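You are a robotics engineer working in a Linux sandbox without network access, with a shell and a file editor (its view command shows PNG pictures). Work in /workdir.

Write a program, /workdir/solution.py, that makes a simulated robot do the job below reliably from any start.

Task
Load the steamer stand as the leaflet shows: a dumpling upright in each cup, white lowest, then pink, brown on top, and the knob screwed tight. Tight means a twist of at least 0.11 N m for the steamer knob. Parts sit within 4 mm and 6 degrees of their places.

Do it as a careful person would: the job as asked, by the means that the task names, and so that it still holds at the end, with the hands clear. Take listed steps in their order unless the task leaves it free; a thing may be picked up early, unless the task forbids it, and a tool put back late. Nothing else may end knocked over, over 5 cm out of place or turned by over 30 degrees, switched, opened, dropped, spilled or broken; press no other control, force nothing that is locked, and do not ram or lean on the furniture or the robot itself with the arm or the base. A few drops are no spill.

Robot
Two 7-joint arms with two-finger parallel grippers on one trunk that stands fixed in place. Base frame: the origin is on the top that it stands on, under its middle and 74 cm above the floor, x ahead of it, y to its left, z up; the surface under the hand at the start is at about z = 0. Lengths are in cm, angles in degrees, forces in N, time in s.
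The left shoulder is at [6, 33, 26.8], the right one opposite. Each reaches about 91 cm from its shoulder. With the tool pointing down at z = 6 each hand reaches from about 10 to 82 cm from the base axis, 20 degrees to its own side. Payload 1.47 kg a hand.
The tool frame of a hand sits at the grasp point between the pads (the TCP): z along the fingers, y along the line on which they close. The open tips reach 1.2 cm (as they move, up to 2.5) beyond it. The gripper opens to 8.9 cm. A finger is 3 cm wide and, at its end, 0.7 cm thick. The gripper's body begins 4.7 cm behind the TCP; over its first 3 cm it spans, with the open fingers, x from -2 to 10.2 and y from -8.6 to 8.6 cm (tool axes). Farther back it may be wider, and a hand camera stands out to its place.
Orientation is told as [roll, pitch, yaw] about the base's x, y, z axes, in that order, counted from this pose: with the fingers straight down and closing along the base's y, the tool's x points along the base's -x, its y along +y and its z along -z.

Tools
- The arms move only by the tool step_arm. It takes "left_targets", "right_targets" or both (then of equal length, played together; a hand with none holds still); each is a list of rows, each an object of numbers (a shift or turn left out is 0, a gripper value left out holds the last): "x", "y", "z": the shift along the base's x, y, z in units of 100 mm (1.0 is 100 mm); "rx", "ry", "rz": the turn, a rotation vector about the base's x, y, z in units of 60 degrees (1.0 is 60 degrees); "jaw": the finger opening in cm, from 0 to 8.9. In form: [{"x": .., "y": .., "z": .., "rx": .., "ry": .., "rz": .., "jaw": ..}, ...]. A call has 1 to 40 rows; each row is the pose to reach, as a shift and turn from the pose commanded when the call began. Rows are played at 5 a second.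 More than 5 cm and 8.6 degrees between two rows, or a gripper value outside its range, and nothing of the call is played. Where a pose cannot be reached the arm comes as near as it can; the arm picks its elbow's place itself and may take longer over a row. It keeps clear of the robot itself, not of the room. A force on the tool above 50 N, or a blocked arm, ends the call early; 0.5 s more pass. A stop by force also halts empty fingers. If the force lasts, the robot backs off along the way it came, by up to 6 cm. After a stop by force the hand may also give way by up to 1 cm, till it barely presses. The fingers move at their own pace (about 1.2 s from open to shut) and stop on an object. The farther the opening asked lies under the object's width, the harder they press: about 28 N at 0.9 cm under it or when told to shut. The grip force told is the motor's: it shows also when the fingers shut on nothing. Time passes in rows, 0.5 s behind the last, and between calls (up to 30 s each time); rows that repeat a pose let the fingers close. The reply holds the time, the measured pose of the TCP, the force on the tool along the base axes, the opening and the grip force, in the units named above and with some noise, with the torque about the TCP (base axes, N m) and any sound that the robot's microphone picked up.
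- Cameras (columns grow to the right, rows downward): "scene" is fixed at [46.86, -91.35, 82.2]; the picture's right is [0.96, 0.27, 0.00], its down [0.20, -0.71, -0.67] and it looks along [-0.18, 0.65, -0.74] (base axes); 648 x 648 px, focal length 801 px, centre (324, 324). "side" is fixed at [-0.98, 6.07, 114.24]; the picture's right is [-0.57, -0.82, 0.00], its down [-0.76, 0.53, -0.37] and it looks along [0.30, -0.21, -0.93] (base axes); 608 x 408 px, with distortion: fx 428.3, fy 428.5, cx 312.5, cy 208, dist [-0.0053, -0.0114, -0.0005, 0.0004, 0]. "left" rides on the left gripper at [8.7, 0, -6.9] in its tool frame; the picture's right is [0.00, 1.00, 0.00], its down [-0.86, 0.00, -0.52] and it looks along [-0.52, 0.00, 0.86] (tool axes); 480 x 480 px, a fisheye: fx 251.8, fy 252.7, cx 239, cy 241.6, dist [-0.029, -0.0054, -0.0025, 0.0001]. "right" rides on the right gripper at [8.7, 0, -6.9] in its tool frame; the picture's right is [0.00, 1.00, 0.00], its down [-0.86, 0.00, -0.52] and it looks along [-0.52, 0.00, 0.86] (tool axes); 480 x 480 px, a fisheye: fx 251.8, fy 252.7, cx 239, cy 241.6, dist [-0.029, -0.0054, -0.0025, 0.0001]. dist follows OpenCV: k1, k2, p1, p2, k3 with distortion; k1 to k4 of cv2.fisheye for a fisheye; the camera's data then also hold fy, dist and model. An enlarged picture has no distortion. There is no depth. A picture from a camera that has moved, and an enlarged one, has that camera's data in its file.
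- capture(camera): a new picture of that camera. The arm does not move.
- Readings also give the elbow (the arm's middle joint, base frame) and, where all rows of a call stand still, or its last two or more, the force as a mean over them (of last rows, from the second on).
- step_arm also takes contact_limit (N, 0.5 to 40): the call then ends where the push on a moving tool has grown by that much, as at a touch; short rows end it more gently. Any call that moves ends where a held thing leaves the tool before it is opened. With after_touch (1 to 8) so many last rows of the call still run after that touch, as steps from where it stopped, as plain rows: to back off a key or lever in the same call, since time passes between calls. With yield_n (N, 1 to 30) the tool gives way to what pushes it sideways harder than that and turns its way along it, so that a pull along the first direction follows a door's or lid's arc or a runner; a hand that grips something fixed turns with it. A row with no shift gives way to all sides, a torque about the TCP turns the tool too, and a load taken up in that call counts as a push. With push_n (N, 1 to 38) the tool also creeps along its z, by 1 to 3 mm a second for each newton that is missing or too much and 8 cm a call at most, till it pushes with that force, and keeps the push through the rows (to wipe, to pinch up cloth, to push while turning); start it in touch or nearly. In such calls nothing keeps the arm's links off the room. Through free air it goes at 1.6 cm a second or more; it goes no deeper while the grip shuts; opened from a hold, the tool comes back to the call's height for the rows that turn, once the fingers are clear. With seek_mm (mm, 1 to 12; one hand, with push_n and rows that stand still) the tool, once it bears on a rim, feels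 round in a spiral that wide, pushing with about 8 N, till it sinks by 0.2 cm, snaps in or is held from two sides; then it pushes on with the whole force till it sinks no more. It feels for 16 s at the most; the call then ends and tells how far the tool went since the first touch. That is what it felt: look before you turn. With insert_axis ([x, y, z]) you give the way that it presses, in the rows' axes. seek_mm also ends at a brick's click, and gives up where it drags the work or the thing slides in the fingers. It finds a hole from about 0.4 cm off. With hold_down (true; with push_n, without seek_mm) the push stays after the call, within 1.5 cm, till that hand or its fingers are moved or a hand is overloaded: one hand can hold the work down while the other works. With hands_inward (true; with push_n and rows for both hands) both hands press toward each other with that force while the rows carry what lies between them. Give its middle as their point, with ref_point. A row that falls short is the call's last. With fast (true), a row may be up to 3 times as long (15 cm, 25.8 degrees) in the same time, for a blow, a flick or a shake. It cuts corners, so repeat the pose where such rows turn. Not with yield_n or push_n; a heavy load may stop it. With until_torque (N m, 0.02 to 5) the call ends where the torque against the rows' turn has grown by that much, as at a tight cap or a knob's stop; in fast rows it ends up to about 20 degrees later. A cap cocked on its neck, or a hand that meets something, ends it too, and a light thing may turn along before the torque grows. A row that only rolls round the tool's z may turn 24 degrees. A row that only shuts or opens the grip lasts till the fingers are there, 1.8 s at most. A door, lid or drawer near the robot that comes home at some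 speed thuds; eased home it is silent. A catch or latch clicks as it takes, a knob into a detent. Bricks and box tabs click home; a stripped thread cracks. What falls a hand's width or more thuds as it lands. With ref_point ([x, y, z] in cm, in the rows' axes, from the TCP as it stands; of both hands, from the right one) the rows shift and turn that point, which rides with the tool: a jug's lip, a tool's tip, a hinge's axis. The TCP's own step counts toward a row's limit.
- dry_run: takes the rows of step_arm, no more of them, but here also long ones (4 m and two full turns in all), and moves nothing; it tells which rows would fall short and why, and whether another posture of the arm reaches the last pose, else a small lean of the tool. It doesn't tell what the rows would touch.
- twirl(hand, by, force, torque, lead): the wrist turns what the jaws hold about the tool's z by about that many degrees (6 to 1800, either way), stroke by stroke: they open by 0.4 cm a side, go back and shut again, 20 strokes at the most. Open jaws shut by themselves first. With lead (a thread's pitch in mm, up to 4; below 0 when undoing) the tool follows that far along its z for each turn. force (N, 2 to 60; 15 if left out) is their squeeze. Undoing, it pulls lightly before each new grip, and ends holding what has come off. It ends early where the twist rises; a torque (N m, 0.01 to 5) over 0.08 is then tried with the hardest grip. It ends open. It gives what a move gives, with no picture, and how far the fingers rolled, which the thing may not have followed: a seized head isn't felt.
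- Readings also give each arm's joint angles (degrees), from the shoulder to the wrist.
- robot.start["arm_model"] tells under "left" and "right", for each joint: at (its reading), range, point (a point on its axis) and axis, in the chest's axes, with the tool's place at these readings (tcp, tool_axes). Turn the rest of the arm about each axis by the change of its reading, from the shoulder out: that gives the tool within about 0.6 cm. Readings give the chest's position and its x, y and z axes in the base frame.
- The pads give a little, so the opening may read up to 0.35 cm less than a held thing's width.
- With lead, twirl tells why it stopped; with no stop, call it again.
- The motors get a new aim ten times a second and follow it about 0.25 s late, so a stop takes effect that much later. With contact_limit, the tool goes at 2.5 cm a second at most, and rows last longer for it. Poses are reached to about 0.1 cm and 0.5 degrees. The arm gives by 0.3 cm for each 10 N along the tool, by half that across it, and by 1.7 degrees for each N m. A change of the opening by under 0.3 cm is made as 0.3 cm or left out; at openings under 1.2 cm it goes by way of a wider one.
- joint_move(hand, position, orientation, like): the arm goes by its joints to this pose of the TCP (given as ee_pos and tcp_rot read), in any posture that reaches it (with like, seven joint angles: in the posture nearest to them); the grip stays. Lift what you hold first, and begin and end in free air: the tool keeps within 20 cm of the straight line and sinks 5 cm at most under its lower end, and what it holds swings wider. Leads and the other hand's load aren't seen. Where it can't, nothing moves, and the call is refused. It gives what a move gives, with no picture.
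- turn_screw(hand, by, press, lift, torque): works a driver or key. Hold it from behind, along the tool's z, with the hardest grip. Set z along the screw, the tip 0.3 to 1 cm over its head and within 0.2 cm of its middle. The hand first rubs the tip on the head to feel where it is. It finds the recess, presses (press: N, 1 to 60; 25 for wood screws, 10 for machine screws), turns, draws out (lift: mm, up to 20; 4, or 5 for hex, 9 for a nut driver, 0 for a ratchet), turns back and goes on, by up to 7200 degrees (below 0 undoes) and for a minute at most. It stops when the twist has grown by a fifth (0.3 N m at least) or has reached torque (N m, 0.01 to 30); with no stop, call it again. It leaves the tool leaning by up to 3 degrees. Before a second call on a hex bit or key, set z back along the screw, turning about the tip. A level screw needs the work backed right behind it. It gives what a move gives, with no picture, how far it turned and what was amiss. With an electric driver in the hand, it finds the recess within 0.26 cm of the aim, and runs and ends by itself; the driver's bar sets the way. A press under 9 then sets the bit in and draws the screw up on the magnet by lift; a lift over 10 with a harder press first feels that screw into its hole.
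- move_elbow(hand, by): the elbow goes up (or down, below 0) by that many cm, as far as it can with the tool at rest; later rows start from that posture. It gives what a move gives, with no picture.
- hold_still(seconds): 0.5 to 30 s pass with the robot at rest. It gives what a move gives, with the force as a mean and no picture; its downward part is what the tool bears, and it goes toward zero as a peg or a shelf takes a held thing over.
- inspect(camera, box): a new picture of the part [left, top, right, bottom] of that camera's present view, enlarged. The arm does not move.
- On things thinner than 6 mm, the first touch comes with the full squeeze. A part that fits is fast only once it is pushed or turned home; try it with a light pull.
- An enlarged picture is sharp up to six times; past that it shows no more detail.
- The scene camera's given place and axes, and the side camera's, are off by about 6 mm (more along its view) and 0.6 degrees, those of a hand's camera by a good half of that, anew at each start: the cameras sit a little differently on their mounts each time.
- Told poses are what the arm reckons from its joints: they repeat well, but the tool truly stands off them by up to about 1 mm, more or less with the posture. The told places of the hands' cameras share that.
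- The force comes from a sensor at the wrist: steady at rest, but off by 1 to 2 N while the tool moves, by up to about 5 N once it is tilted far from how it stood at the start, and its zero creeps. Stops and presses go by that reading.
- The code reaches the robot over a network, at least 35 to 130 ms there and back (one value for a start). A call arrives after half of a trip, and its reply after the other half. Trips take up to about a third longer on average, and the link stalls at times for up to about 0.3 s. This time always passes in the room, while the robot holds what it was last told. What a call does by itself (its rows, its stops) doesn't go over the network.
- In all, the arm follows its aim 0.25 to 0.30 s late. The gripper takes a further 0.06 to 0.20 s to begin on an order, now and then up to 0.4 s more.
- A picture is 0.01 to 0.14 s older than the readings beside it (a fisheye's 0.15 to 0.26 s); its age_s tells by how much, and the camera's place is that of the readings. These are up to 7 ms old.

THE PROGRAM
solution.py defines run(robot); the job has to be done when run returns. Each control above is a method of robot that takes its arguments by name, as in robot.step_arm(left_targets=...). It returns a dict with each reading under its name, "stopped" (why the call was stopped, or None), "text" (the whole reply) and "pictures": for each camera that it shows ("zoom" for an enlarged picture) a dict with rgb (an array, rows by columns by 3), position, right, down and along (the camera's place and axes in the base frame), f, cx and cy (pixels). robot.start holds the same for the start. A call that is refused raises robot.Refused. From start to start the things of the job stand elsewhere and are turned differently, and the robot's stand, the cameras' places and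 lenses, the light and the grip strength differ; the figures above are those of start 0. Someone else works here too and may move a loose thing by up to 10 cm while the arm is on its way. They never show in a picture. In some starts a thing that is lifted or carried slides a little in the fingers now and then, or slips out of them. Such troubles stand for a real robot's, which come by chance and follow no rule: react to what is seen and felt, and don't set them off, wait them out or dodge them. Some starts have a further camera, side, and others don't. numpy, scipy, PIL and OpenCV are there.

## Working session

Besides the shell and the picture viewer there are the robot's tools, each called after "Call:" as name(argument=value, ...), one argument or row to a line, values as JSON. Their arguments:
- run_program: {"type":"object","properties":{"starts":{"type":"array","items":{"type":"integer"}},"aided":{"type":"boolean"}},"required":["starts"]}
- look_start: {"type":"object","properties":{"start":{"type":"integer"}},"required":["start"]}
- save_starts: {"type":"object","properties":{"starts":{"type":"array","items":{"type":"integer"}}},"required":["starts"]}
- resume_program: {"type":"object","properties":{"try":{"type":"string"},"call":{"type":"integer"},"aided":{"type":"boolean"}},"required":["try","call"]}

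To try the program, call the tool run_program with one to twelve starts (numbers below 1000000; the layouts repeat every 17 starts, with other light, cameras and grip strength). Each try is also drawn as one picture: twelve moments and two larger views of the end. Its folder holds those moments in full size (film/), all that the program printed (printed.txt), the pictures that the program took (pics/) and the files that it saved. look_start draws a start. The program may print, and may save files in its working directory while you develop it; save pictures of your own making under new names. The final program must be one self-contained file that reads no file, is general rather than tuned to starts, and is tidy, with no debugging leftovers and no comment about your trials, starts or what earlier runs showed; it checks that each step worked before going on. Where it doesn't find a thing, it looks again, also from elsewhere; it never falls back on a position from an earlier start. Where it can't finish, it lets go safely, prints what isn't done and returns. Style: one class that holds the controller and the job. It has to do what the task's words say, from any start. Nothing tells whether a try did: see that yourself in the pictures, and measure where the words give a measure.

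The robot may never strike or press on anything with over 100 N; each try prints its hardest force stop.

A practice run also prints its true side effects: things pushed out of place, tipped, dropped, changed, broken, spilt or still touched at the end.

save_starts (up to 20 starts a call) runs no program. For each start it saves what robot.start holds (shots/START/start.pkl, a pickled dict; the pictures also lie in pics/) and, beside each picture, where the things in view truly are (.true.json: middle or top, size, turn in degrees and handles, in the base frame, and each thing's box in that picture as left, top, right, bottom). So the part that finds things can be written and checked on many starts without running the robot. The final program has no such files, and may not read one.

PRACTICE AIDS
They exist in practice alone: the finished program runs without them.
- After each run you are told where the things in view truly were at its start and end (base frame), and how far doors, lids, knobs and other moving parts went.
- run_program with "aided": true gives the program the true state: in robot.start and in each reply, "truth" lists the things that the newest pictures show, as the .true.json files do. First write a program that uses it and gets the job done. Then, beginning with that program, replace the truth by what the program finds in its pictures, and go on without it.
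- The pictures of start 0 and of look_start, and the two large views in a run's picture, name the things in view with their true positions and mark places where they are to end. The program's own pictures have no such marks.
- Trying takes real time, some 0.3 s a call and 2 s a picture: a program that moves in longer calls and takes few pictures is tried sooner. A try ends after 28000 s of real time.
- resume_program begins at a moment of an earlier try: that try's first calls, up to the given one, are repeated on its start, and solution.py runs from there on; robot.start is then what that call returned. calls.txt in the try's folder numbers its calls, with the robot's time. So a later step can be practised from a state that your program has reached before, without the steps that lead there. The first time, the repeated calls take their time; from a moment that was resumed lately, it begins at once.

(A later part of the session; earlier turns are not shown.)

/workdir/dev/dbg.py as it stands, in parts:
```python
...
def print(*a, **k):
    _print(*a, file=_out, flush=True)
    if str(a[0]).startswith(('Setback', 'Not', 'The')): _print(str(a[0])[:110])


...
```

```bash
cd /workdir && cat runs/024_start8/log.txt | cut -c1-230 | head -70; echo; grep -E "placed|STOP|SOUND|Setback|SAVED|REFUS|ROUTE" runs/024_start0/log.txt | cut -c1-200; echo;  grep -E "placed|STOP|SOUND|Setback|SAVED|REFUS|ROUTE" runs/024_start3/log.txt | cut -c1-200
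```

```text
  15.0 c12 map      #0 10 counter -54.30000000000043 leaflet [ 55.4 -56.6] st(29,-32) pl(49,-4) pl(15,-13) pl(45,-23) pi(7,-50) br(48,-38) pi(19,-46) kn(17,-32) wh(42,-38) wh(27,-44)
  37.0 c27 calibrate [-0.56 -0.57  0.27  0.08  0.16 -0.36] 5 sup 0.90 est-true [ 0.05  0.   -0.02] tilt 0/0 dyaw -0
  37.0 c27 map      #1 10 counter -54.30000000000043 leaflet [ 55.4 -56.6] st(29,-31) pl(49,-3) pl(46,-22) pl(16,-13) kn(18,-31) pi(19,-46) pi(8,-50) br(49,-38) wh(28,-44) wh(42,-37)
  44.6 c32 measure  #2 plate [ 45.54 -22.17  -0.03] sup 0.85 est-true [ 0.04  0.03 -0.03] tilt 0/0 dyaw 0
  46.4 c34 measure  #3 plate [ 45.54 -22.18  -0.03] sup 0.76 est-true [ 0.04  0.02 -0.03] tilt 0/0 dyaw 0
  50.9 c37 gripped  plate w 1.76 g 28.2 F [-0.2, 0.4, 0.5] T [-0.01, -0.05, -0.01]
  50.9 c38 held     #4 plate [ 45.59 -22.14  -0.05] sup 0.71 est-true [-0.01  0.07 -0.05] tilt 0/0 dyaw 0
  54.7 c41 held     #5 plate [ 45.59 -22.2    6.97] sup 0.68 est-true [ 0.09  0.01 -0.03] tilt 0/0 dyaw 0
  59.4 c46 held     #6 plate [ 29.21 -31.43  17.16] sup 0.71 est-true [ 0.01  0.07 -0.04] tilt 0/0 dyaw -0
  59.4 c46 measure  #7 stand [ 29.25 -31.18   0.  ] sup 0.87 est-true [0.15 0.02 0.  ] tilt 0/0
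  60.9 c48 held     #8 plate [ 29.29 -31.16  16.93] sup 0.71 est-true [ 0.08  0.05 -0.07] tilt 0/0 dyaw 0
  60.9 c48 measure  #9 stand [ 29.12 -31.18   0.  ] sup 0.89 est-true [0.02 0.02 0.  ] tilt 0/0
  62.5 c50 held     #10 plate [ 29.04 -31.2   16.88] sup 0.72 est-true [ 0.06  0.09 -0.02] tilt 1/1 dyaw -0
  62.5 c50 measure  #11 stand [ 29.11 -31.19   0.  ] sup 0.88 est-true [0.01 0.01 0.  ] tilt 0/0
  71.5 c52   STOP step_arm stopped in row 33 (right hand): the force on the tool changed by as much as was asked; the comm [29.82, -31.45, 5.83] w 1.76 g 27.7
  71.5 c52 down     plate [ 29.07 -31.09   1.13] w 1.76 g 27.7 F [0.2, 0.4, 0.6] T [-0.05, 0.0, 0.02]
  76.2 c56 measure  #12 plate [ 29.09 -31.21   1.16] sup 0.82 est-true [ 0.09 -0.01 -0.04] tilt 0/0 dyaw 0
  81.0 c61 measure  #13 white [ 42.35 -37.25   0.  ] sup 0.69 est-true [0.05 0.05 0.  ] tilt 0/0
  82.7 c63 measure  #14 white [ 42.33 -37.23   0.  ] sup 0.64 est-true [0.03 0.07 0.  ] tilt 0/0
  87.5 c66   STOP step_arm stopped in row 1 (right hand): the held thing left the tool; the commanded pose is now the meas [42.39, -37.21, 3.44] w 3.0 g 2.2
  88.9 c67   STOP step_arm stopped in row 1 (right hand): the held thing left the tool; the commanded pose is now the meas [42.39, -37.2, 3.44] w 3.56 g 1.0
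  90.5 c69 gripped  white w 3.0 g 2.5 F [0.3, 0.3, -0.1] T [0.01, 0.01, -0.01]
  90.5 c70 held     #15 white [ 42.32 -37.09   0.  ] sup 0.62 est-true [0.02 0.11 0.  ] tilt 0/0
  94.2 c73 held     #16 white [ 42.33 -36.98   7.05] sup 0.58 est-true [0.08 0.2  0.05] tilt 2/0
  98.0 c77 measure  #17 plate [ 29.12 -31.24   1.18] sup 0.79 est-true [ 0.12 -0.04 -0.02] tilt 0/0 dyaw 0
 100.3 c79 held     #18 white [ 29.92 -26.59   5.41] sup 0.59 est-true [-0.02  0.11  0.01] tilt 1/2
 100.3 c80 measure  #19 plate [ 29.12 -31.16   1.18] sup 0.76 est-true [ 0.12  0.04 -0.02] tilt 0/0 dyaw -0
 103.2 c82 lowered  white [ 29.93 -26.53   1.4 ] [ 29.98 -26.56   1.93] w 3.0 g 2.6 F [0.4, 0.1, -0.4] T [0.0, 0.03, -0.03]
 108.8 c86 placed   off 0.24 out -0.22 side 0.10 tilt 0 z 3.1
 115.9 c93 measure  #20 white [ 27.6  -43.81   0.  ] sup 0.67 est-true [-0.   -0.01  0.  ] tilt 0/0
 117.6 c95 measure  #21 white [ 27.61 -43.79   0.  ] sup 0.59 est-true [0.01 0.01 0.  ] tilt 0/0
 122.4 c98 gripped  white w 3.04 g 4.9 F [0.0, 0.1, 0.5] T [0.01, 0.0, -0.02]
 122.4 c99 held     #22 white [ 27.44 -43.78  -0.01] sup 0.67 est-true [-0.12  0.04 -0.02] tilt 2/1
 126.2 c102 held     #23 white [ 27.49 -43.68   6.88] sup 0.67 est-true [-0.08  0.13 -0.02] tilt 1/1
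 130.8 c106 measure  #24 plate [ 29.12 -31.2    1.19] sup 0.85 est-true [ 0.12  0.   -0.01] tilt 0/0 dyaw -0
 133.2 c108 held     #25 white [ 24.58 -30.22   5.39] sup 0.61 est-true [-0.03 -0.   -0.01] tilt 0/2
 133.2 c109 measure  #26 plate [ 29.03 -31.18   1.22] sup 0.72 est-true [0.03 0.02 0.02] tilt 0/0 dyaw -0
 135.8 c111 lowered  white [ 24.44 -30.18   1.4 ] [ 24.52 -30.14   2.  ] w 3.0 g 4.6 F [0.1, -0.1, -0.1] T [0.02, 0.03, 0.0]
 141.7 c115 placed   off 0.34 out -0.32 side 0.09 tilt 1 z 3.1
Setback: no loose white is in sight.
 155.4 c130 map      #27 10 counter -54.30000000000043 leaflet [ 55.4 -56.6] st(29,-31) pl(49,-3) pl(16,-12) pi(8,-50) pi(19,-46) kn(18,-31) br(49,-38)
Setback: no loose white is in sight.
 172.2 c145 map      #28 10 counter -54.30000000000043 leaflet [ 55.4 -56.6] st(29,-31) pl(49,-3) pl(15,-12) kn(18,-31) pi(8,-50) br(49,-38) pi(19,-46)
Setback: no loose white is in sight.
 187.2 c159 map      #29 10 counter -54.30000000000043 leaflet [ 55.4 -56.6] st(29,-31) pl(49,-3) pl(16,-13) pi(19,-46) kn(18,-31) br(49,-38) pi(8,-50)
Setback: no loose white is in sight.
 203.5 c173 map      #30 10 counter -54.30000000000043 leaflet [ 55.4 -56.6] st(29,-31) pl(49,-3) pl(16,-13) pi(8,-50) pi(19,-46) kn(18,-31) br(49,-38)
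Setback: no loose white is in sight.
 217.8 c187 map      #31 10 counter -54.30000000000043 leaflet [ 55.4 -56.6] st(29,-31) pl(49,-3) pl(16,-13) pi(19,-46) kn(18,-32) pi(8,-50) br(49,-38)
Setback: no loose white is in sight.
 234.8 c202 map      #32 10 counter -54.30000000000043 leaflet [ 55.4 -56.6] st(29,-31) pl(16,-12) pl(49,-3) pi(19,-46) kn(18,-31) br(48,-38) pi(8,-50)
Setback: no loose white is in sight.
 250.2 c216 map      #33 10 counter -54.30000000000043 leaflet [ 55.4 -56.6] st(29,-31) pl(49,-3) pl(15,-13) pi(19,-46) kn(18,-31) br(49,-38) pi(8,-50)
Setback: no loose white is in sight.
cpu 21.330505037

  74.2 c50   STOP step_arm stopped in row 33 (right hand): the force on the tool changed by as much as was asked; the comm [13.85, -10.13, 5.85] w 1.8 g 27.6
 108.5 c81 placed   off 0.27 out -0.23 side -0.15 tilt 2 z 3.1
 138.8 c108 placed   off 0.28 out -0.23 side -0.14 tilt 1 z 3.1
 172.3 c136 placed   off 0.14 out -0.13 side -0.04 tilt 0 z 3.1
 205.3 c164 placed   off 0.16 out -0.11 side 0.12 tilt 0 z 3.1
 236.8 c187   STOP step_arm stopped in row 23 (right hand): the force on the tool changed by as much as was asked; the comm [14.2, -10.11, 10.49] w 1.68 g 27.5
 270.0 c218 placed   off 0.28 out -0.20 side -0.20 tilt 2 z 7.7
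 297.0 c244 placed   off 0.27 out -0.26 side -0.07 tilt 0 z 7.7
 328.0 c271 placed   off 0.34 out -0.33 side 0.09 tilt 0 z 7.7
 360.3 c299 placed   off 0.18 out -0.17 side -0.03 tilt 0 z 7.7
 394.8 c325   STOP step_arm stopped in row 14 (right hand): the force on the tool changed by as much as was asked; the comm [13.89, -10.04, 15.03] w 1.77 g 27.3
 428.6 c357 placed   off 0.14 out -0.14 side 0.02 tilt 0 z 12.3
 458.1 c384 placed   off 0.27 out -0.27 side -0.02 tilt 2 z 12.3
 486.2 c410 placed   off 0.17 out -0.17 side 0.03 tilt 1 z 12.3
 514.4 c436 placed   off 0.27 out -0.27 side 0.04 tilt 0 z 12.3
SAVED loaded.pkl t 520.9 call 440
SAVED knob.pkl t 541.9 call 459

  73.1 c49   STOP step_arm stopped in row 33 (right hand): the force on the tool changed by as much as was asked; the comm [18.31, -17.01, 5.85] w 1.76 g 25.5
 106.6 c80 placed   off 0.42 out -0.37 side -0.20 tilt 3 z 3.2
 137.7 c108 placed   off 0.35 out -0.34 side -0.10 tilt 2 z 3.1
Setback: the white is not where it was.
       REFUSED joint_move it found no way there; nothing moved [118.7  13.8 -89.2 136.9  32.7  64.6 111.3] [123.67 -12.41 -67.32 135.64  13.15  82.76  73.35]
       REFUSED joint_move it found no way there; nothing moved [118.7  13.8 -89.2 136.9  32.7  64.6 111.3] [124.11 -27.55 -58.83 143.9    2.43  87.75  53.56]
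       REFUSED joint_move it found no way there; nothing moved [133.   -2.8 -89.4 139.8  17.5  82.4  81.7] [131.5  -26.83 -70.78 146.28  -0.05  89.62  54.21]
       REFUSED joint_move it found no way there; nothing moved [133.   -2.8 -89.4 139.8  17.5  82.4  81.7] [127.73 -71.31 -33.15 159.03 -32.4  105.19  -3.65]
       REFUSED joint_move it found no way there; nothing moved [133.   -2.8 -89.4 139.8  17.5  82.4  81.7] [141.56 -80.53 -39.21 157.41 -36.99 114.14   8.  ]
       REFUSED joint_move it found no way there; nothing moved [133.   -2.8 -89.4 139.8  17.5  82.4  81.7] [143.84 -76.7  -33.59 149.44 -31.41 118.36   7.87]
 204.5 c165 placed   off 0.22 out -0.22 side -0.00 tilt 1 z 3.1
 247.7 c199 placed   off 0.07 out -0.07 side -0.01 tilt 0 z 3.1
 281.5 c223   STOP step_arm stopped in row 23 (right hand): the force on the tool changed by as much as was asked; the comm [18.23, -16.71, 10.46] w 1.8 g 26.1
 315.2 c254 placed   off 0.15 out -0.14 side -0.03 tilt 0 z 7.7
 344.4 c281 placed   off 0.15 out -0.15 side -0.05 tilt 1 z 7.7
 378.6 c310 placed   off 0.30 out -0.30 side 0.01 tilt 1 z 7.7
 411.7 c338 placed   off 0.21 out -0.18 side -0.10 tilt 0 z 7.7
 449.5 c366   STOP step_arm stopped in row 14 (right hand): the force on the tool changed by as much as was asked; the comm [17.81, -16.49, 15.13] w 1.8 g 25.9
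 482.6 c398 placed   off 0.26 out -0.20 side -0.17 tilt 0 z 12.3
 512.3 c425 placed   off 0.21 out -0.21 side -0.03 tilt 0 z 12.3
 539.9 c451 placed   off 0.15 out -0.14 side -0.03 tilt 0 z 12.3
 569.6 c479 placed   off 0.34 out -0.24 side -0.24 tilt 2 z 12.3
SAVED loaded.pkl t 573.2 call 482
SAVED knob.pkl t 591.4 call 500
```

```bash
cd /workdir && cat dev/e9.py dev/e10.py; ls runs; sed -n 60,72p runs/024_start8/calls.txt | cut -c1-260; grep -h gripped runs/024_start*/log.txt | grep -v plate | awk '{print $4,$6,$8}' | tr '\n' ';'
```

```text
def run(robot):
    def rep(r):
        T = sorted([t for t in r.get('truth', []) if 'dumpling' in t['name']], key=lambda t: apart(t['centre'], r['right_ee_pos']))[:1]
        return '%.1f w%.2f g%.1f%s z%.1f' % (r['t'], r['right_opening'], r['right_grasp_force'], '!' if r['stopped'] else '', T[0]['centre'][2] if T else -1)
    for dz, ws in ((0, [3.0]), (0, [3.0]), (0, [3.6, 3.0]), (0, [2.9]), (-0.04, [3.0]), (0, [3.0]), (0, [2.9])):
        out = []
        if dz: robot.step_arm(right_targets=[dict(z=dz)] * 2)
        for w in ws: out.append(rep(robot.step_arm(right_targets=[dict(jaw=w)] * 2)))
        for k in range(3): out.append(rep(robot.hold_still(seconds=0.5)))
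        out.append('up ' + rep(r := robot.step_arm(right_targets=[dict(z=0.03)] * 2)))
        robot.step_arm(right_targets=[dict(z=-0.03)] * 2)
        robot.step_arm(right_targets=[dict(jaw=4.6)] * 2)
        print(dz, ws, *out, sep=' | ')


VARS = [(20, 1.3, 0.7, 3.0), (20, 1.0, 0.7, 3.3), (20, 0.8, 0.7, 2.75), (0, 0.3, 0, 3.0), (0, 1.0, 0, 3.2), (35, 1.0, 0.7, 3.1)]


def run(robot):
    s = Dev(robot); Dev.note = Steamer.note
    def rep(r): return (r['right_opening'], r['right_grasp_force'], bool(r['stopped']))
    def true(r, p): return min([t for t in r['truth'] if 'dumpling' in t['name']], key=lambda t: apart(t['centre'], p))
    s.get_ready()
    az = np.arange(0, 360, 10.0)
    for i, d in enumerate([t for t in s.things if t['kind'] in COLOURS]):
        v = tilt, h, x, w = VARS[i % len(VARS)]
        try:
            s.set_jaw(4.6)
            offset, rots = s.grip(tilt, h, x, 2.45), leaning(az, tilt)
            way = s.hover(s.stations(d['place'], offset, rots, 7 * UP, 4.6, d['kind'], [d]))
            if not s.measure(d, reach=1.2): continue
        except Setback: continue
        goal = d['place'] - way['rot'] @ offset
        s.glide(goal + 3.5 * UP, way['rot'], rest=1); r = s.glide(goal, pace=0.5, rest=1)
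        for k in range(4):
            t = true(r, d['place']); yaw = wrap(t['yaw'] - heading(way['rot'][:, 1]))
            table = [rep(s.step([dict(jaw=w)]))] + [rep(s.step([{}] * 3)) for _ in range(3 * (k % 2))]
            air = [rep(s.glide(goal + 0.5 * UP, pace=0.25))] + [rep(r := s.step([{}] * 6)) for _ in range(6)]
            t = true(r, d['place'])
            print(repr(dict(i=i, v=v, yaw=round(float(yaw)), table=table, air=air, dz=round(float(t['centre'][2] - 2.1 - d['place'][2]), 1), tilt=t['tilt'])))
            s.glide(goal + 0.1 * UP, pace=0.8, rest=1); s.set_jaw(4.6, 2); r = s.glide(goal, rest=1)
        s.glide(goal + 7 * UP)
002_start11
003_start11
004_start11
005_start13
006_start11
007_start11
008_start0
008_start1
008_start10
008_start12
008_start2
008_start3
008_start4
008_start5
008_start6
008_start7
008_start8
008_start9
009_start0
010_start0
011_start0
012_start1
013_start1
014_start1
015_start1
016_start1
017_start1
018_start0
018_start12
018_start3
019_start3
020_start12
021_start12
022_start12
022_start3
023_start2
023_start6
023_start8
024_start0
024_start3
024_start8
60 81.0 s hold_still
61 81.0 s inspect
62 82.7 s step_arm
63 82.7 s inspect
64 85.0 s step_arm
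65 86.2 s step_arm
66 87.5 s step_arm
67 88.9 s step_arm
68 89.7 s step_arm
69 90.5 s step_arm
70 90.5 s inspect
71 92.0 s step_arm
72 94.2 s step_arm
white 3.13 4.4;white 3.08 4.3;white 3.08 3.8;white 3.08 4.3;pink 3.13 4.4;pink 3.08 4.3;pink 3.04 3.0;pink 3.13 3.9;brown 3.08 4.1;brown 2.99 3.6;brown 3.13 4.1;brown 3.13 3.0;knob 2.99 28.2;white 3.08 3.6;white 3.08 3.6;white 3.04 3.0;white 3.04 4.4;pink 3.04 4.0;pink 3.08 3.7;pink 3.08 4.9;pink 3.08 4.5;brown 3.08 4.4;brown 3.08 3.0;brown 3.04 3.8;brown 3.08 4.0;knob 2.92 25.4;white 3.0 2.5;white 3.04 4.9;
```

```bash
cd /workdir && for d in runs/01[2-9]* runs/02[0-3]*; do echo $d $(ls $d | tr '\n' ' ') $(wc -l < $d/printed.txt) $(grep -c "table" $d/log.txt 2>/dev/null); done; grep -h "table" runs/023_start2/log.txt | head -8 | cut -c1-420
```

```text
runs/012_start1 calls.txt film.png log.pkl printed.txt solution.py 18
runs/013_start1 calls.txt film.png printed.txt solution.py 19
runs/014_start1 calls.txt film.png printed.txt solution.py 6
runs/015_start1 calls.txt film.png printed.txt solution.py 10
runs/016_start1 calls.txt film.png printed.txt solution.py 10
runs/017_start1 calls.txt film.png printed.txt solution.py 5
runs/018_start0 calls.txt film.png log.pkl log.txt printed.txt solution.py 0 0
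runs/018_start12 calls.txt film.png log.pkl log.txt printed.txt solution.py 0 0
runs/018_start3 calls.txt film.png log.pkl log.txt printed.txt solution.py 0 0
runs/019_start3 calls.txt film.png printed.txt solution.py 8
runs/020_start12 calls.txt film.png printed.txt solution.py 8
runs/021_start12 calls.txt film.png printed.txt solution.py 7
runs/022_start12 calls.txt film.png log.txt printed.txt solution.py 0 0
runs/022_start3 calls.txt film.png log.txt printed.txt solution.py 0 0
runs/023_start2 calls.txt film film.png log.txt pics printed.txt solution.py 0 40
runs/023_start6 calls.txt film film.png log.txt pics printed.txt solution.py 0 44
runs/023_start8 calls.txt film film.png log.txt pics printed.txt solution.py 0 16
{'i': 0, 'v': (20, 1.3, 0.7, 3.0), 'yaw': 148, 'table': [(3.08, 3.1, False)], 'air': [(3.01, 1.8, True), (3.01, 2.5, False), (3.01, 1.5, False), (3.01, 1.8, False), (3.01, 1.2, False), (3.01, 2.6, False), (3.01, 1.8, False)], 'dz': -0.4, 'tilt': 7}
{'i': 0, 'v': (20, 1.3, 0.7, 3.0), 'yaw': 154, 'table': [(3.11, 2.9, False), (3.08, 2.3, False), (3.08, 2.6, False), (3.08, 1.9, False)], 'air': [(3.08, 1.8, True), (3.04, 1.7, False), (3.04, 1.3, False), (3.04, 1.2, False), (3.04, 1.1, False), (3.08, 1.8, False), (3.04, 1.5, False)], 'dz': -0.4, 'tilt': 5}
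{'i': 0, 'v': (20, 1.3, 0.7, 3.0), 'yaw': 159, 'table': [(3.08, 2.6, False)], 'air': [(3.08, 2.2, False), (3.08, 2.0, False), (3.08, 2.4, False), (3.08, 2.1, False), (3.08, 2.3, False), (3.08, 2.6, False), (3.08, 1.7, False)], 'dz': -0.0, 'tilt': 0}
{'i': 0, 'v': (20, 1.3, 0.7, 3.0), 'yaw': 161, 'table': [(3.04, 2.2, False), (3.04, 2.0, False), (3.04, 2.4, False), (3.04, 2.4, False)], 'air': [(3.04, 2.2, False), (3.04, 1.5, False), (3.04, 2.4, False), (3.04, 2.2, False), (3.04, 2.3, False), (3.04, 2.3, False), (3.04, 2.3, False)], 'dz': -0.1, 'tilt': 0}
{'i': 1, 'v': (20, 1.0, 0.7, 3.3), 'yaw': 63, 'table': [(3.25, 1.3, False)], 'air': [(3.25, 1.4, False), (3.25, 1.6, False), (3.25, 1.4, False), (3.25, 1.8, False), (3.25, 1.1, False), (3.25, 1.5, False), (3.25, 1.4, False)], 'dz': -0.1, 'tilt': 0}
{'i': 1, 'v': (20, 1.0, 0.7, 3.3), 'yaw': 61, 'table': [(3.33, 0.7, False), (3.33, 0.8, False), (3.33, 0.3, False), (3.33, 0.5, False)], 'air': [(3.33, 0.9, False), (3.33, 0.7, False), (3.33, 0.4, False), (3.33, 0.4, False), (3.33, 1.1, False), (3.33, 1.2, False), (3.33, 1.1, False)], 'dz': 0.1, 'tilt': 0}
{'i': 1, 'v': (20, 1.0, 0.7, 3.3), 'yaw': 59, 'table': [(3.33, 0.0, True)], 'air': [(3.33, 0.1, False), (3.33, 0.0, False), (3.33, 0.1, False), (3.33, 0.1, False), (3.33, 0.1, False), (3.33, 0.0, False), (3.33, 0.0, False)], 'dz': -0.5, 'tilt': 0}
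{'i': 1, 'v': (20, 1.0, 0.7, 3.3), 'yaw': 54, 'table': [(3.29, 0.7, False), (3.29, 1.3, False), (3.29, 0.9, False), (3.29, 0.1, False)], 'air': [(3.29, 1.1, False), (3.29, 0.6, False), (3.29, 0.7, False), (3.29, 0.8, False), (3.29, 0.2, False), (3.29, 0.9, False), (3.29, 1.1, False)], 'dz': -0.2, 'tilt': 0}
```

```bash
cd /workdir && python - <<'E'
import glob
for f in sorted(glob.glob('runs/02[23]*/log.txt')):
    for l in open(f):
        if l.startswith('{'):
            d=eval(l)
            st=any(x[2] for x in d['table']+d['air']); ws=[x[0] for x in d['table']+d['air']]
            bad=st or max(ws)-min(ws)>0.2
            if bad or 0: print(f[5:16],d['i'],d['v'],'yaw',d['yaw'],' '.join('%.2f/%.1f%s'%(w,g,'!'*s) for w,g,s in d['table']),'|',' '.join('%.2f/%.1f%s'%(w,g,'!'*s) for w,g,s in d['air'][:3]),d['dz'],d['tilt'])
E
cat runs/01[4-7]*/printed.txt | cut -c1-220 | head -40; cat runs/019*/printed.txt runs/02[01]*/printed.txt | cut -c1-250
```

```text
023_start2/ 0 (20, 1.3, 0.7, 3.0) yaw 148 3.08/3.1 | 3.01/1.8! 3.01/2.5 3.01/1.5 -0.4 7
023_start2/ 0 (20, 1.3, 0.7, 3.0) yaw 154 3.11/2.9 3.08/2.3 3.08/2.6 3.08/1.9 | 3.08/1.8! 3.04/1.7 3.04/1.3 -0.4 5
023_start2/ 1 (20, 1.0, 0.7, 3.3) yaw 59 3.33/0.0! | 3.33/0.1 3.33/0.0 3.33/0.1 -0.5 0
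023_start2/ 4 (0, 1.0, 0, 3.2) yaw -95 2.73/13.9 3.18/0.7! 3.25/1.2 3.25/0.1 | 3.25/0.7 3.25/1.4 3.25/1.3 0.0 0
023_start2/ 6 (20, 1.3, 0.7, 3.0) yaw -18 3.29/5.1! | 3.04/2.6 3.04/2.2 3.04/2.0 0.0 0
023_start2/ 7 (20, 1.0, 0.7, 3.3) yaw -112 3.95/0.1 3.36/6.1! 3.25/1.4 3.25/1.5 | 3.25/1.9 3.25/1.5 3.25/2.1 0.0 0
023_start2/ 7 (20, 1.0, 0.7, 3.3) yaw -114 3.39/3.2! | 3.33/1.4 3.33/1.1 3.33/1.0 -0.1 0
023_start2/ 7 (20, 1.0, 0.7, 3.3) yaw -115 3.36/0.6 4.09/0.7! 3.33/0.8 3.33/0.7 | 3.33/1.5 3.33/0.8 3.33/1.0 -0.1 0
023_start2/ 10 (0, 1.0, 0, 3.2) yaw -166 4.17/0.2 3.25/1.8! 3.18/0.8 3.18/1.0 | 3.18/0.9 3.18/0.9 3.18/1.1 0.0 0
023_start6/ 0 (20, 1.3, 0.7, 3.0) yaw -74 3.16/2.4 3.16/3.0 3.16/2.6 3.16/2.5 | 3.08/1.1! 3.08/0.6 3.08/1.1 -0.4 7
023_start6/ 4 (0, 1.0, 0, 3.2) yaw -163 4.12/0.2! 3.25/0.4 3.25/0.8 3.25/1.5 | 3.25/1.2 3.25/1.2 3.25/0.7 -0.0 0
023_start6/ 4 (0, 1.0, 0, 3.2) yaw -162 4.20/0.2! | 3.25/1.3 3.25/1.0 3.25/1.4 -0.1 0
023_start6/ 4 (0, 1.0, 0, 3.2) yaw -162 3.28/1.2! 3.25/1.1 3.25/0.7 3.25/0.4 | 3.25/1.0 3.25/1.2 3.25/1.0 0.1 0
023_start6/ 5 (35, 1.0, 0.7, 3.1) yaw 124 3.20/0.0 | 3.25/3.2! 2.76/18.0! 3.12/1.6 -0.5 0
023_start6/ 6 (20, 1.3, 0.7, 3.0) yaw -128 3.12/2.5 | 3.04/2.1 3.08/2.5! 3.04/2.2 -0.5 0
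023_start6/ 9 (0, 0.3, 0, 3.0) yaw 75 3.20/6.2! | 3.25/6.9 3.25/6.9 3.25/6.9 0.3 2
023_start8/ 2 (20, 0.8, 0.7, 2.75) yaw -90 3.35/0.8! 3.52/1.0! 2.84/2.8 2.84/3.9 | 2.84/3.3 2.84/3.7 2.84/3.7 0.1 0
023_start8/ 3 (0, 0.3, 0, 3.0) yaw -61 2.81/19.9 | 3.28/5.0! 3.25/6.5! 3.12/3.2 -0.5 0
023_start8/ 3 (0, 0.3, 0, 3.0) yaw -54 3.25/1.5! 3.08/1.9 3.08/2.0 3.08/2.5 | 3.08/2.4 3.08/2.3 3.08/2.5 0.0 0
023_start8/ 4 (0, 1.0, 0, 3.2) yaw -126 3.25/1.5! | 3.25/0.7 3.25/1.4 3.25/1.1 0.0 0
023_start8/ 4 (0, 1.0, 0, 3.2) yaw -126 3.25/1.5! 3.25/1.3 3.25/0.3 3.25/0.9 | 3.25/0.9 3.25/1.3 3.25/0.5 0.0 0
up [22.06, -33.01, 13.21] [0.2, -37.3, -153.3] F [-0.3, -0.2, -1.0] T [0.05, -0.14, 0.03]  [([21.3, -33.4, 8.1], 0), ([21.3, -33.4, 10.9], 2)]
down [22.14, -33.01, 12.2] [0.2, -37.3, -153.3] F [1.6, 0.2, -1.1] T [0.01, -0.07, 0.02] stopped in row 4  [([21.4, -33.4, 8.1], 0), ([21.4, -33.4, 9.9], 1)]
up [22.37, -33.09, 13.2] [0.2, -37.4, -153.3] F [-1.3, 0.1, -1.1] T [0.0, 0.0, 0.0]  [([21.6, -33.5, 8.1], 0), ([21.6, -33.5, 11.0], 1)]
down [22.39, -33.06, 12.01] [0.1, -37.4, -153.3] F [-0.2, -0.2, -0.9] T [0.05, 0.02, -0.01] stopped in row 4  [([21.6, -33.5, 8.1], 0), ([21.6, -33.5, 9.8], 1)]
up [22.67, -33.04, 13.05] [0.2, -37.4, -153.3] F [-1.5, 0.1, -1.6] T [0.02, -0.04, 0.02]  [([21.9, -33.4, 8.1], 0), ([21.9, -33.5, 10.8], 1)]
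down [22.68, -33.04, 5.71] [0.2, -37.4, -153.3] F [0.3, 0.4, 0.6] T [0.01, -0.06, 0.04] stopped in row 16 [([21.9, -33.4, 8.1], 0), ([21.9, -33.5, 3.5], 0)]
up [23.06, -33.04, 13.13] F [-1.2, -0.5, -1.0] T [0.0, -0.06, 0.04]  [([22.3, -33.4, 8.1], 0), ([22.3, -33.5, 10.9], 0)]
down [23.06, -33.06, 11.48] F [0.4, 0.2, -0.9] T [0.0, 0.0, 0.02]  [([22.3, -33.4, 8.1], 0), ([22.3, -33.5, 9.2], 0)]
in [22.53, -33.02, 11.49] F [1.9, 0.0, -1.6] T [-0.02, -0.11, 0.04] stopped in row 10 [([21.8, -33.4, 8.1], 0), ([21.8, -33.4, 9.2], 0)]
out [23.14, -33.03, 11.44] F [-1.3, -0.5, -1.0] T [0.05, -0.07, 0.01]  [([22.3, -33.4, 8.1], 0), ([22.4, -33.4, 9.1], 0)]
down [23.17, -33.05, 9.5] F [0.1, 0.2, -1.0] T [-0.01, -0.01, 0.03]  [([22.4, -33.4, 8.1], 0), ([22.4, -33.4, 7.2], 0)]
in [22.52, -33.08, 9.5] F [2.0, 0.1, -1.7] T [-0.01, -0.1, 0.03] stopped in row 10 [([21.8, -33.5, 8.1], 0), ([21.8, -33.5, 7.2], 0)]
out [23.11, -33.08, 9.49] F [-1.4, 1.0, -0.7] T [0.0, -0.05, 0.03]  [([22.3, -33.5, 8.1], 0), ([22.4, -33.5, 7.2], 0)]
down [23.15, -33.11, 6.27] F [-0.1, 0.1, -0.8] T [0.02, -0.06, 0.03]  [([22.4, -33.5, 8.1], 0), ([22.4, -33.5, 4.0], 0)]
in [21.01, -33.06, 6.29] F [1.2, -0.5, -0.6] T [0.01, -0.07, 0.02]  [([20.3, -33.5, 8.1], 0), ([20.3, -33.5, 4.0], 0)]
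out [23.14, -33.04, 6.31] F [-1.4, -0.4, -0.9] T [0.01, 0.0, 0.03]  [([22.3, -33.4, 8.1], 0), ([22.4, -33.4, 4.0], 0)]
low [23.19, -33.11, 6.46] F [0.2, 0.0, -0.8] T [0.02, -0.01, 0.01] 
away [33.1, -36.55, 6.51] F [-1.1, 0.4, -0.6] T [0.05, -0.01, 0.01] 
down [23.5, -33.01, 13.48] F [0.1, -0.4, -0.6] T [0.09, -0.05, -0.01] 
in [21.58, -33.01, 13.55] F [1.0, 0.0, -0.8] T [-0.01, 0.02, 0.03] stopped in row 12
down [23.2, -32.98, 11.39] F [-0.1, -0.1, -0.8] T [0.04, -0.05, 0.01] 
in [22.72, -32.98, 11.39] F [0.7, 0.3, -0.9] T [0.0, -0.07, 0.04] stopped in row 5 
down [23.26, -33.01, 9.57] F [0.1, 0.4, -0.6] T [0.0, -0.06, 0.05] 
in [22.72, -33.0, 9.55] F [1.1, 0.3, -1.0] T [0.02, -0.08, 0.02] stopped in row 5 
down [23.16, -32.97, 7.44] F [0.0, -0.2, -1.0] T [0.05, -0.04, 0.0] 
in [22.71, -32.98, 7.5] F [1.0, 0.2, -0.2] T [0.01, -0.02, 0.02] stopped in row 6 
az -1 18.3:6.6 15.4:7.1 12.8:7.0 11.3:7.0 9.6:7.0 3.7:8.2 6.3:8.2
az 43 11.8:6.5 6.6:7.7
az 69 11.7:6.0 6.5:7.0
az -46 11.8:6.9 6.6:7.6
az -91 11.8:6.1 6.4:6.3
start 81.1 [25.9, -31.55, 3.82] w 4.6 g 0.2 F [0.4, -0.5, 0.5]  [([25.7, -31.4, 1.6], 0)]
[0.2, -19.7, 170.0]
close 82.5 [25.9, -31.55, 3.84] w 3.12 g 2.4 F [0.3, -0.4, 1.2]  [([25.7, -31.6, 1.6], 0)]
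hold 83.5 [25.9, -31.55, 3.84] w 3.12 g 2.1 F [0.4, -0.4, 1.5]  [([25.7, -31.6, 1.6], 0)]
up 84.3 [25.94, -31.49, 4.33] w 3.12 g 2.9 F [0.4, -0.4, -0.3]  [([25.7, -31.5, 2.1], 0)]
up 85.1 [25.93, -31.52, 5.35] w 3.12 g 2.3 F [0.4, -0.2, 0.2]  [([25.7, -31.5, 3.1], 0)]
up 86.0 [25.9, -31.52, 6.85] w 3.12 g 3.1 F [0.8, -0.6, 0.5]  [([25.7, -31.5, 4.6], 0)]
up 86.8 [25.91, -31.47, 8.89] w 3.12 g 2.6 F [0.3, -0.7, 0.1]  [([25.7, -31.5, 6.6], 0)]
start 253.6 [20.0, -48.47, 3.83] w 4.65 g 0.1 F [0.4, -0.1, 0.0]  [([19.9, -48.2, 1.6], 0)]
[-0.1, -20.0, 130.0]
close 255.9 [20.01, -48.47, 3.85] w 3.67 g 1.2 F [0.6, -0.2, 0.1] stopped in row 2 (right hand): the held thing left the tool; [([19.9, -48.3, 1.6], 0)]
hold 257.0 [20.01, -48.47, 3.86] w 3.05 g 2.6 F [0.4, -0.2, 0.3]  [([19.9, -48.3, 1.6], 0)]
up 257.9 [20.03, -48.49, 4.35] w 3.48 g 1.5 F [0.5, -0.2, 0.2] stopped in row 1 (right hand): the held thing left the tool; [([19.9, -48.3, 1.6], 0)]
up 258.8 [19.98, -48.5, 5.35] w 3.0 g 0.0 F [0.6, -0.3, 0.4]  [([19.9, -48.3, 1.6], 0)]
up 259.6 [20.06, -48.49, 6.88] w 3.0 g 0.1 F [0.5, -0.2, 0.1]  [([19.9, -48.3, 1.6], 0)]
up 260.5 [19.99, -48.42, 8.82] w 3.0 g 0.1 F [0.6, -0.5, 0.1]  [([19.9, -48.3, 1.6], 0)]
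0 | [3.0] | 255.9 w3.67 g1.2! z1.6 | 257.0 w3.05 g2.6 z1.6 | 258.1 w3.20 g4.9 z1.6 | 259.2 w3.08 g2.3 z1.6 | up 260.3 w3.08 g2.3 z1.9
0 | [3.0] | 264.8 w3.27 g2.0! z1.6 | 265.9 w3.95 g0.0 z1.6 | 267.0 w3.08 g2.5 z1.6 | 268.1 w3.08 g2.2 z1.6 | up 269.2 w3.08 g2.5 z1.9
0 | [3.6, 3.0] | 272.9 w3.55 g0.1 z1.6 | 274.2 w3.05 g2.8 z1.6 | 275.3 w3.05 g2.5 z1.6 | 276.4 w3.05 g2.9 z1.6 | 277.5 w3.05 g3.0 z1.6 | up 278.6 w3.05 g2.6 z1.9
0 | [2.9] | 283.1 w3.00 g3.3 z1.6 | 284.2 w3.00 g3.2 z1.6 | 285.3 w3.00 g3.5 z1.6 | 286.4 w3.00 g3.3 z1.6 | up 287.4 w3.00 g3.1 z1.9
-0.04 | [3.0] | 293.0 w3.05 g3.3 z1.6 | 294.1 w3.05 g3.2 z1.6 | 295.2 w3.05 g2.9 z1.6 | 296.3 w3.05 g2.5 z1.6 | up 297.4 w3.05 g2.4 z1.9
0 | [3.0] | 301.9 w3.08 g2.3 z1.6 | 303.0 w3.08 g2.6 z1.6 | 304.1 w3.08 g2.0 z1.6 | 305.2 w3.08 g2.4 z1.6 | up 306.2 w3.08 g2.5 z1.9
0 | [2.9] | 310.2 w2.85 g15.2 z1.6 | 311.3 w3.05 g5.8 z1.6 | 312.4 w2.92 g2.8 z1.6 | 313.5 w2.92 g2.6 z1.6 | up 314.6 w2.92 g2.3 z1.8
```

```bash
cd /workdir && cat > solution.py <<'E'
import numpy as np
def run(robot):
    out=open('log.txt','w')
    def rep(r): return '%.2f/%.1f%s'%(r['right_opening'],r['right_grasp_force'],'!' if r.get('stopped') else '')
    r=robot.dry_run(right_targets=[{}]); print(list(r.keys()),r['text'][:300],file=out)
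    for k in range(12):
        r=robot.step_arm(right_targets=[dict(jaw=2.9)]); L=['%.1f '%r['t']+rep(r)]
        if k==0: print(r['text'],file=out)
        for j in range(14):
            r=robot.dry_run(right_targets=[{}])
            if 'right_opening' not in r: r=robot.inspect(camera='right',box=[200,200,230,230])
            L.append(rep(r))
        T=sorted([t for t in r.get('truth',[]) if 'dumpling' in t['name']],key=lambda t:np.linalg.norm(np.subtract(t['centre'],r['right_ee_pos'])))[:1]
        print(*L,'%.1f'%r['t'],[(t['centre'],t['yaw'],t['tilt']) for t in T],file=out,flush=True)
        robot.step_arm(right_targets=[dict(jaw=4.6)]*2)
        if k==3: break
E
```

```text
(no output)
```

Call:
resume_program(
  try="024_start8",
  call=65,
  aided=true,
)

```text
start 8: the program crashed; ended at 88 s after 4 calls; force stops 0; side effects: ds white1 broken; ds white1 is still touched; picture: runs/025_start8/film.png
truly, at the start (base frame, cm): steamer stand middle [29.1, -31.2, 8.1], turned -89.0 degrees; steamer plate middle [15.4, -12.7, 2.3], turned 179.0 degrees; white dumpling middle [27.6, -43.8, 1.6], turned -121.0 degrees; white dumpling middle [42.3, -37.3, 1.6], turned -171.0 degrees; white dumpling middle [48.1, -61.5, 2.0], turned 103.0 degrees; white dumpling middle [9.8, -60.6, 1.6], turned 60.0 degrees; steamer plate middle [48.8, -3.2, 2.3], turned -77.0 degrees; pink dumpling middle [48.6, -55.3, 2.0], turned 98.0 degrees; pink dumpling middle [27.4, -76.7, 1.6], turned 108.0 degrees; pink dumpling middle [19.1, -46.1, 1.6], turned 6.0 degrees; pink dumpling middle [7.7, -50.3, 1.6], turned -73.0 degrees; steamer plate middle [45.5, -22.2, 2.3], turned -50.0 degrees; brown dumpling middle [28.7, -62.4, 2.0], turned 165.0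 degrees; brown dumpling middle [56.0, -62.0, 1.6], turned 57.0 degrees; brown dumpling middle [34.6, -59.0, 2.0], turned -22.0 degrees; brown dumpling middle [48.6, -37.5, 1.6], turned -111.0 degrees
truly, at the end (base frame, cm): steamer stand middle [29.1, -31.2, 8.1], turned -89.0 degrees; steamer plate middle [15.4, -12.7, 2.3], turned 179.0 degrees; white dumpling middle [27.6, -43.8, 1.6], turned -121.0 degrees; white dumpling middle [42.3, -37.2, 1.6], turned -171.0 degrees; white dumpling middle [48.1, -61.5, 2.0], turned 103.0 degrees; white dumpling middle [9.8, -60.6, 1.6], turned 60.0 degrees; steamer plate middle [48.8, -3.2, 2.3], turned -77.0 degrees; pink dumpling middle [48.6, -55.3, 2.0], turned 98.0 degrees; pink dumpling middle [27.4, -76.7, 1.6], turned 108.0 degrees; pink dumpling middle [19.1, -46.1, 1.6], turned 6.0 degrees; pink dumpling middle [7.7, -50.3, 1.6], turned -73.0 degrees; steamer plate middle [29.0, -31.2, 3.5], turned -10.0 degrees; brown dumpling middle [28.7, -62.4, 2.0], turned 165.0 degrees; brown dumpling middle [56.0, -62.0, 1.6], turned 57.0 degrees; brown dumpling middle [34.6, -59.0, 2.0], turned -22.0 degrees; brown dumpling middle [48.6, -37.5, 1.6], turned -111.0 degrees
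Traceback (most recent call last):
  File "solution.py", line 12, in run
    L.append(rep(r))
             ~~~^^^
  File "solution.py", line 4, in rep
    def rep(r): return '%.2f/%.1f%s'%(r['right_opening'],r['right_grasp_force'],'!' if r.get('stopped') else '')
                                      ~^^^^^^^^^^^^^^^^^
KeyError: 'right_opening'
```

```bash
cd /workdir && cat runs/025*/log.txt | cut -c1-900
```

```text
['stopped', 'text', 'every row is in reach', 'truth', 'pictures'] every row is in reach
t: 87.5
left_ee_pos: [31.98, 51.16, 37.85]
left_tcp_rot: [0.1, 0.0, -145.3]
left_contact_force: [0.1, 0.1, -0.2]
left_mean force: [0.04, 0.03, -0.11]
left_ft_torque: [0.0, 0.01, 0.01]
left_opening: 8.88
left_grasp_force: 0.0
left_joint angles: [-32.6, -30.1, -1.7, 120.1, -0.8, 90.0, 0.7]
left_elbow: [-2.6, 27.72, 54.8]
right_ee_pos: [42.4, -37.21, 3.45]
right_tcp_rot: [-0.1, -19.9, 159.6]
right_contact_force: [0.1, 0.1, -0.2]
right_mean force: [0.32, 0.14, 0.02]
right_ft_torque: [0.02, 0.01, -0.01]
right_opening: 3.0
right_grasp_force: 3.2
right_joint angles: [-10.4, 14.9, 1.7, 132.2, 4.5, 52.5, 8.4]
right_elbow: [18.39, -35.09, 53.81]
right joints allow a turn about the tool's z of: [170.0, -190.0]
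chest position: [0.0, -0.02, 26.79]
chest axes: [[1.0, 0.0, 0.0], [0.0, 1.0, 0.0], [0.0, 0.0, 1.0]]
stopped in row 1 (right hand): the held thing left the tool; the commanded pose is now the measured one
```

```bash
cd /workdir && cat > solution.py <<'E'
import numpy as np
def run(robot):
    out=open('log.txt','w')
    def go(*rows,**k): return robot.step_arm(right_targets=list(rows),**k)
    def bad(r): return bool(r['stopped']) or not(2.9<r['right_opening']<3.25 and r['right_grasp_force']<5.5)
    def true(r): return sorted([t for t in r.get('truth',[]) if 'dumpling' in t['name']],key=lambda t:np.linalg.norm(np.subtract(t['centre'],r['right_ee_pos'])))[0]
    def trial(name,seq,n=10,pre=None):
        if pre: go(*[pre]*3,ref_point=[-0.0,0.2,0])
        L=[]
        for k in range(n):
            R=[go(*rows) for rows in seq]; R=R[-1:]+[go({}) for _ in range(2)]
            L.append(''.join('X' if bad(r) else '.' for r in R))
            go(dict(jaw=4.6))
            if go({})['right_opening']<4.4: go(dict(jaw=4.6))
        t=true(R[-1]); print(name,*L,R[-1]['right_opening'],R[-1]['right_grasp_force'],R[-1]['right_ee_pos'],t['centre'],t['yaw'],file=out,flush=True)
        if pre: go(*[{k:-v for k,v in pre.items()}]*3,ref_point=[-0.0,0.2,0])
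    J=lambda *w:[dict(jaw=x) for x in w]
    D=[J(2.9)]
    trial('direct',D)
    trial('3.6,2.9',[J(3.6),J(2.9)])
    trial('3.5,3.2,2.9',[J(3.5),J(3.2),J(2.9)])
    trial('direct',D)
    trial('up .2',D,pre=dict(z=0.02))
    trial('down .2',D,pre=dict(z=-0.02))
    trial('yaw+5',D,pre=dict(rz=5/60))
    trial('yaw-5',D,pre=dict(rz=-5/60))
    trial('direct',D)
E
```

```text
(no output)
```

Call:
resume_program(
  try="024_start8",
  call=65,
  aided=true,
)

```text
start 8: the program ran to its end; ended at 577 s after 488 calls; force stops 0; side effects: ds white1 broken; picture: runs/026_start8/film.png
truly, at the start (base frame, cm): steamer stand middle [29.1, -31.2, 8.1], turned -89.0 degrees; steamer plate middle [15.4, -12.7, 2.3], turned 179.0 degrees; white dumpling middle [27.6, -43.8, 1.6], turned -121.0 degrees; white dumpling middle [42.3, -37.3, 1.6], turned -171.0 degrees; white dumpling middle [48.1, -61.5, 2.0], turned 103.0 degrees; white dumpling middle [9.8, -60.6, 1.6], turned 60.0 degrees; steamer plate middle [48.8, -3.2, 2.3], turned -77.0 degrees; pink dumpling middle [48.6, -55.3, 2.0], turned 98.0 degrees; pink dumpling middle [27.4, -76.7, 1.6], turned 108.0 degrees; pink dumpling middle [19.1, -46.1, 1.6], turned 6.0 degrees; pink dumpling middle [7.7, -50.3, 1.6], turned -73.0 degrees; steamer plate middle [45.5, -22.2, 2.3], turned -50.0 degrees; brown dumpling middle [28.7, -62.4, 2.0], turned 165.0 degrees; brown dumpling middle [56.0, -62.0, 1.6], turned 57.0 degrees; brown dumpling middle [34.6, -59.0, 2.0], turned -22.0 degrees; brown dumpling middle [48.6, -37.5, 1.6], turned -111.0 degrees
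truly, at the end (base frame, cm): steamer stand middle [29.1, -31.2, 8.1], turned -89.0 degrees; steamer plate middle [15.4, -12.7, 2.3], turned 179.0 degrees; white dumpling middle [27.6, -43.8, 1.6], turned -121.0 degrees; white dumpling middle [42.0, -37.0, 1.6], turned -165.0 degrees; white dumpling middle [48.1, -61.5, 2.0], turned 103.0 degrees; white dumpling middle [9.8, -60.6, 1.6], turned 60.0 degrees; steamer plate middle [48.8, -3.2, 2.3], turned -77.0 degrees; pink dumpling middle [48.6, -55.3, 2.0], turned 98.0 degrees; pink dumpling middle [27.4, -76.7, 1.6], turned 108.0 degrees; pink dumpling middle [19.1, -46.1, 1.6], turned 6.0 degrees; pink dumpling middle [7.7, -50.3, 1.6], turned -73.0 degrees; steamer plate middle [29.0, -31.2, 3.5], turned -10.0 degrees; brown dumpling middle [28.7, -62.4, 2.0], turned 165.0 degrees; brown dumpling middle [56.0, -62.0, 1.6], turned 57.0 degrees; brown dumpling middle [34.6, -59.0, 2.0], turned -22.0 degrees; brown dumpling middle [48.6, -37.5, 1.6], turned -111.0 degrees
```

```bash
cd /workdir && cat runs/026*/log.txt | cut -c1-900
```

```text
direct X.. ... XX. ... ... ... ... ... ... ... 2.96 2.0 [42.45, -37.17, 3.5] [42.3, -37.1, 1.6] -168.0
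3.6,2.9 ... ... XX. ... ... ... ... XX. ... ... 2.96 1.9 [42.4, -37.14, 3.53] [42.3, -37.1, 1.6] -165.0
3.5,3.2,2.9 ... ... ... ... XXX ... X.. .XX ... XXX 2.88 2.3 [42.42, -37.07, 3.52] [42.2, -37.0, 1.6] -165.0
direct ... X.. ... ... ... ... ... X.. ... XXX 2.88 2.8 [42.37, -37.14, 3.51] [42.2, -37.0, 1.6] -165.0
up .2 ... XXX ... XXX ... X.. XXX ... XXX ... 2.92 2.1 [42.4, -37.12, 3.74] [42.1, -37.0, 1.6] -165.0
down .2 ... ... ... XXX ... XXX ... ... ... ... 2.92 2.6 [42.39, -37.11, 3.32] [42.1, -37.0, 1.6] -165.0
yaw+5 ... ... ... ... XX. XXX ... ... ... ... 2.92 2.6 [42.43, -37.15, 3.53] [42.1, -37.0, 1.6] -162.0
yaw-5 XX. ... X.. X.. ... ... X.. ... ... ... 2.96 2.4 [42.42, -37.18, 3.52] [42.0, -37.0, 1.6] -166.0
direct XXX ... XXX ... XXX ... XXX ... XXX ... 2.96 1.6 [42.44, -37.15, 3.53] [42.0, -37.0, 1.6] -165.0
```

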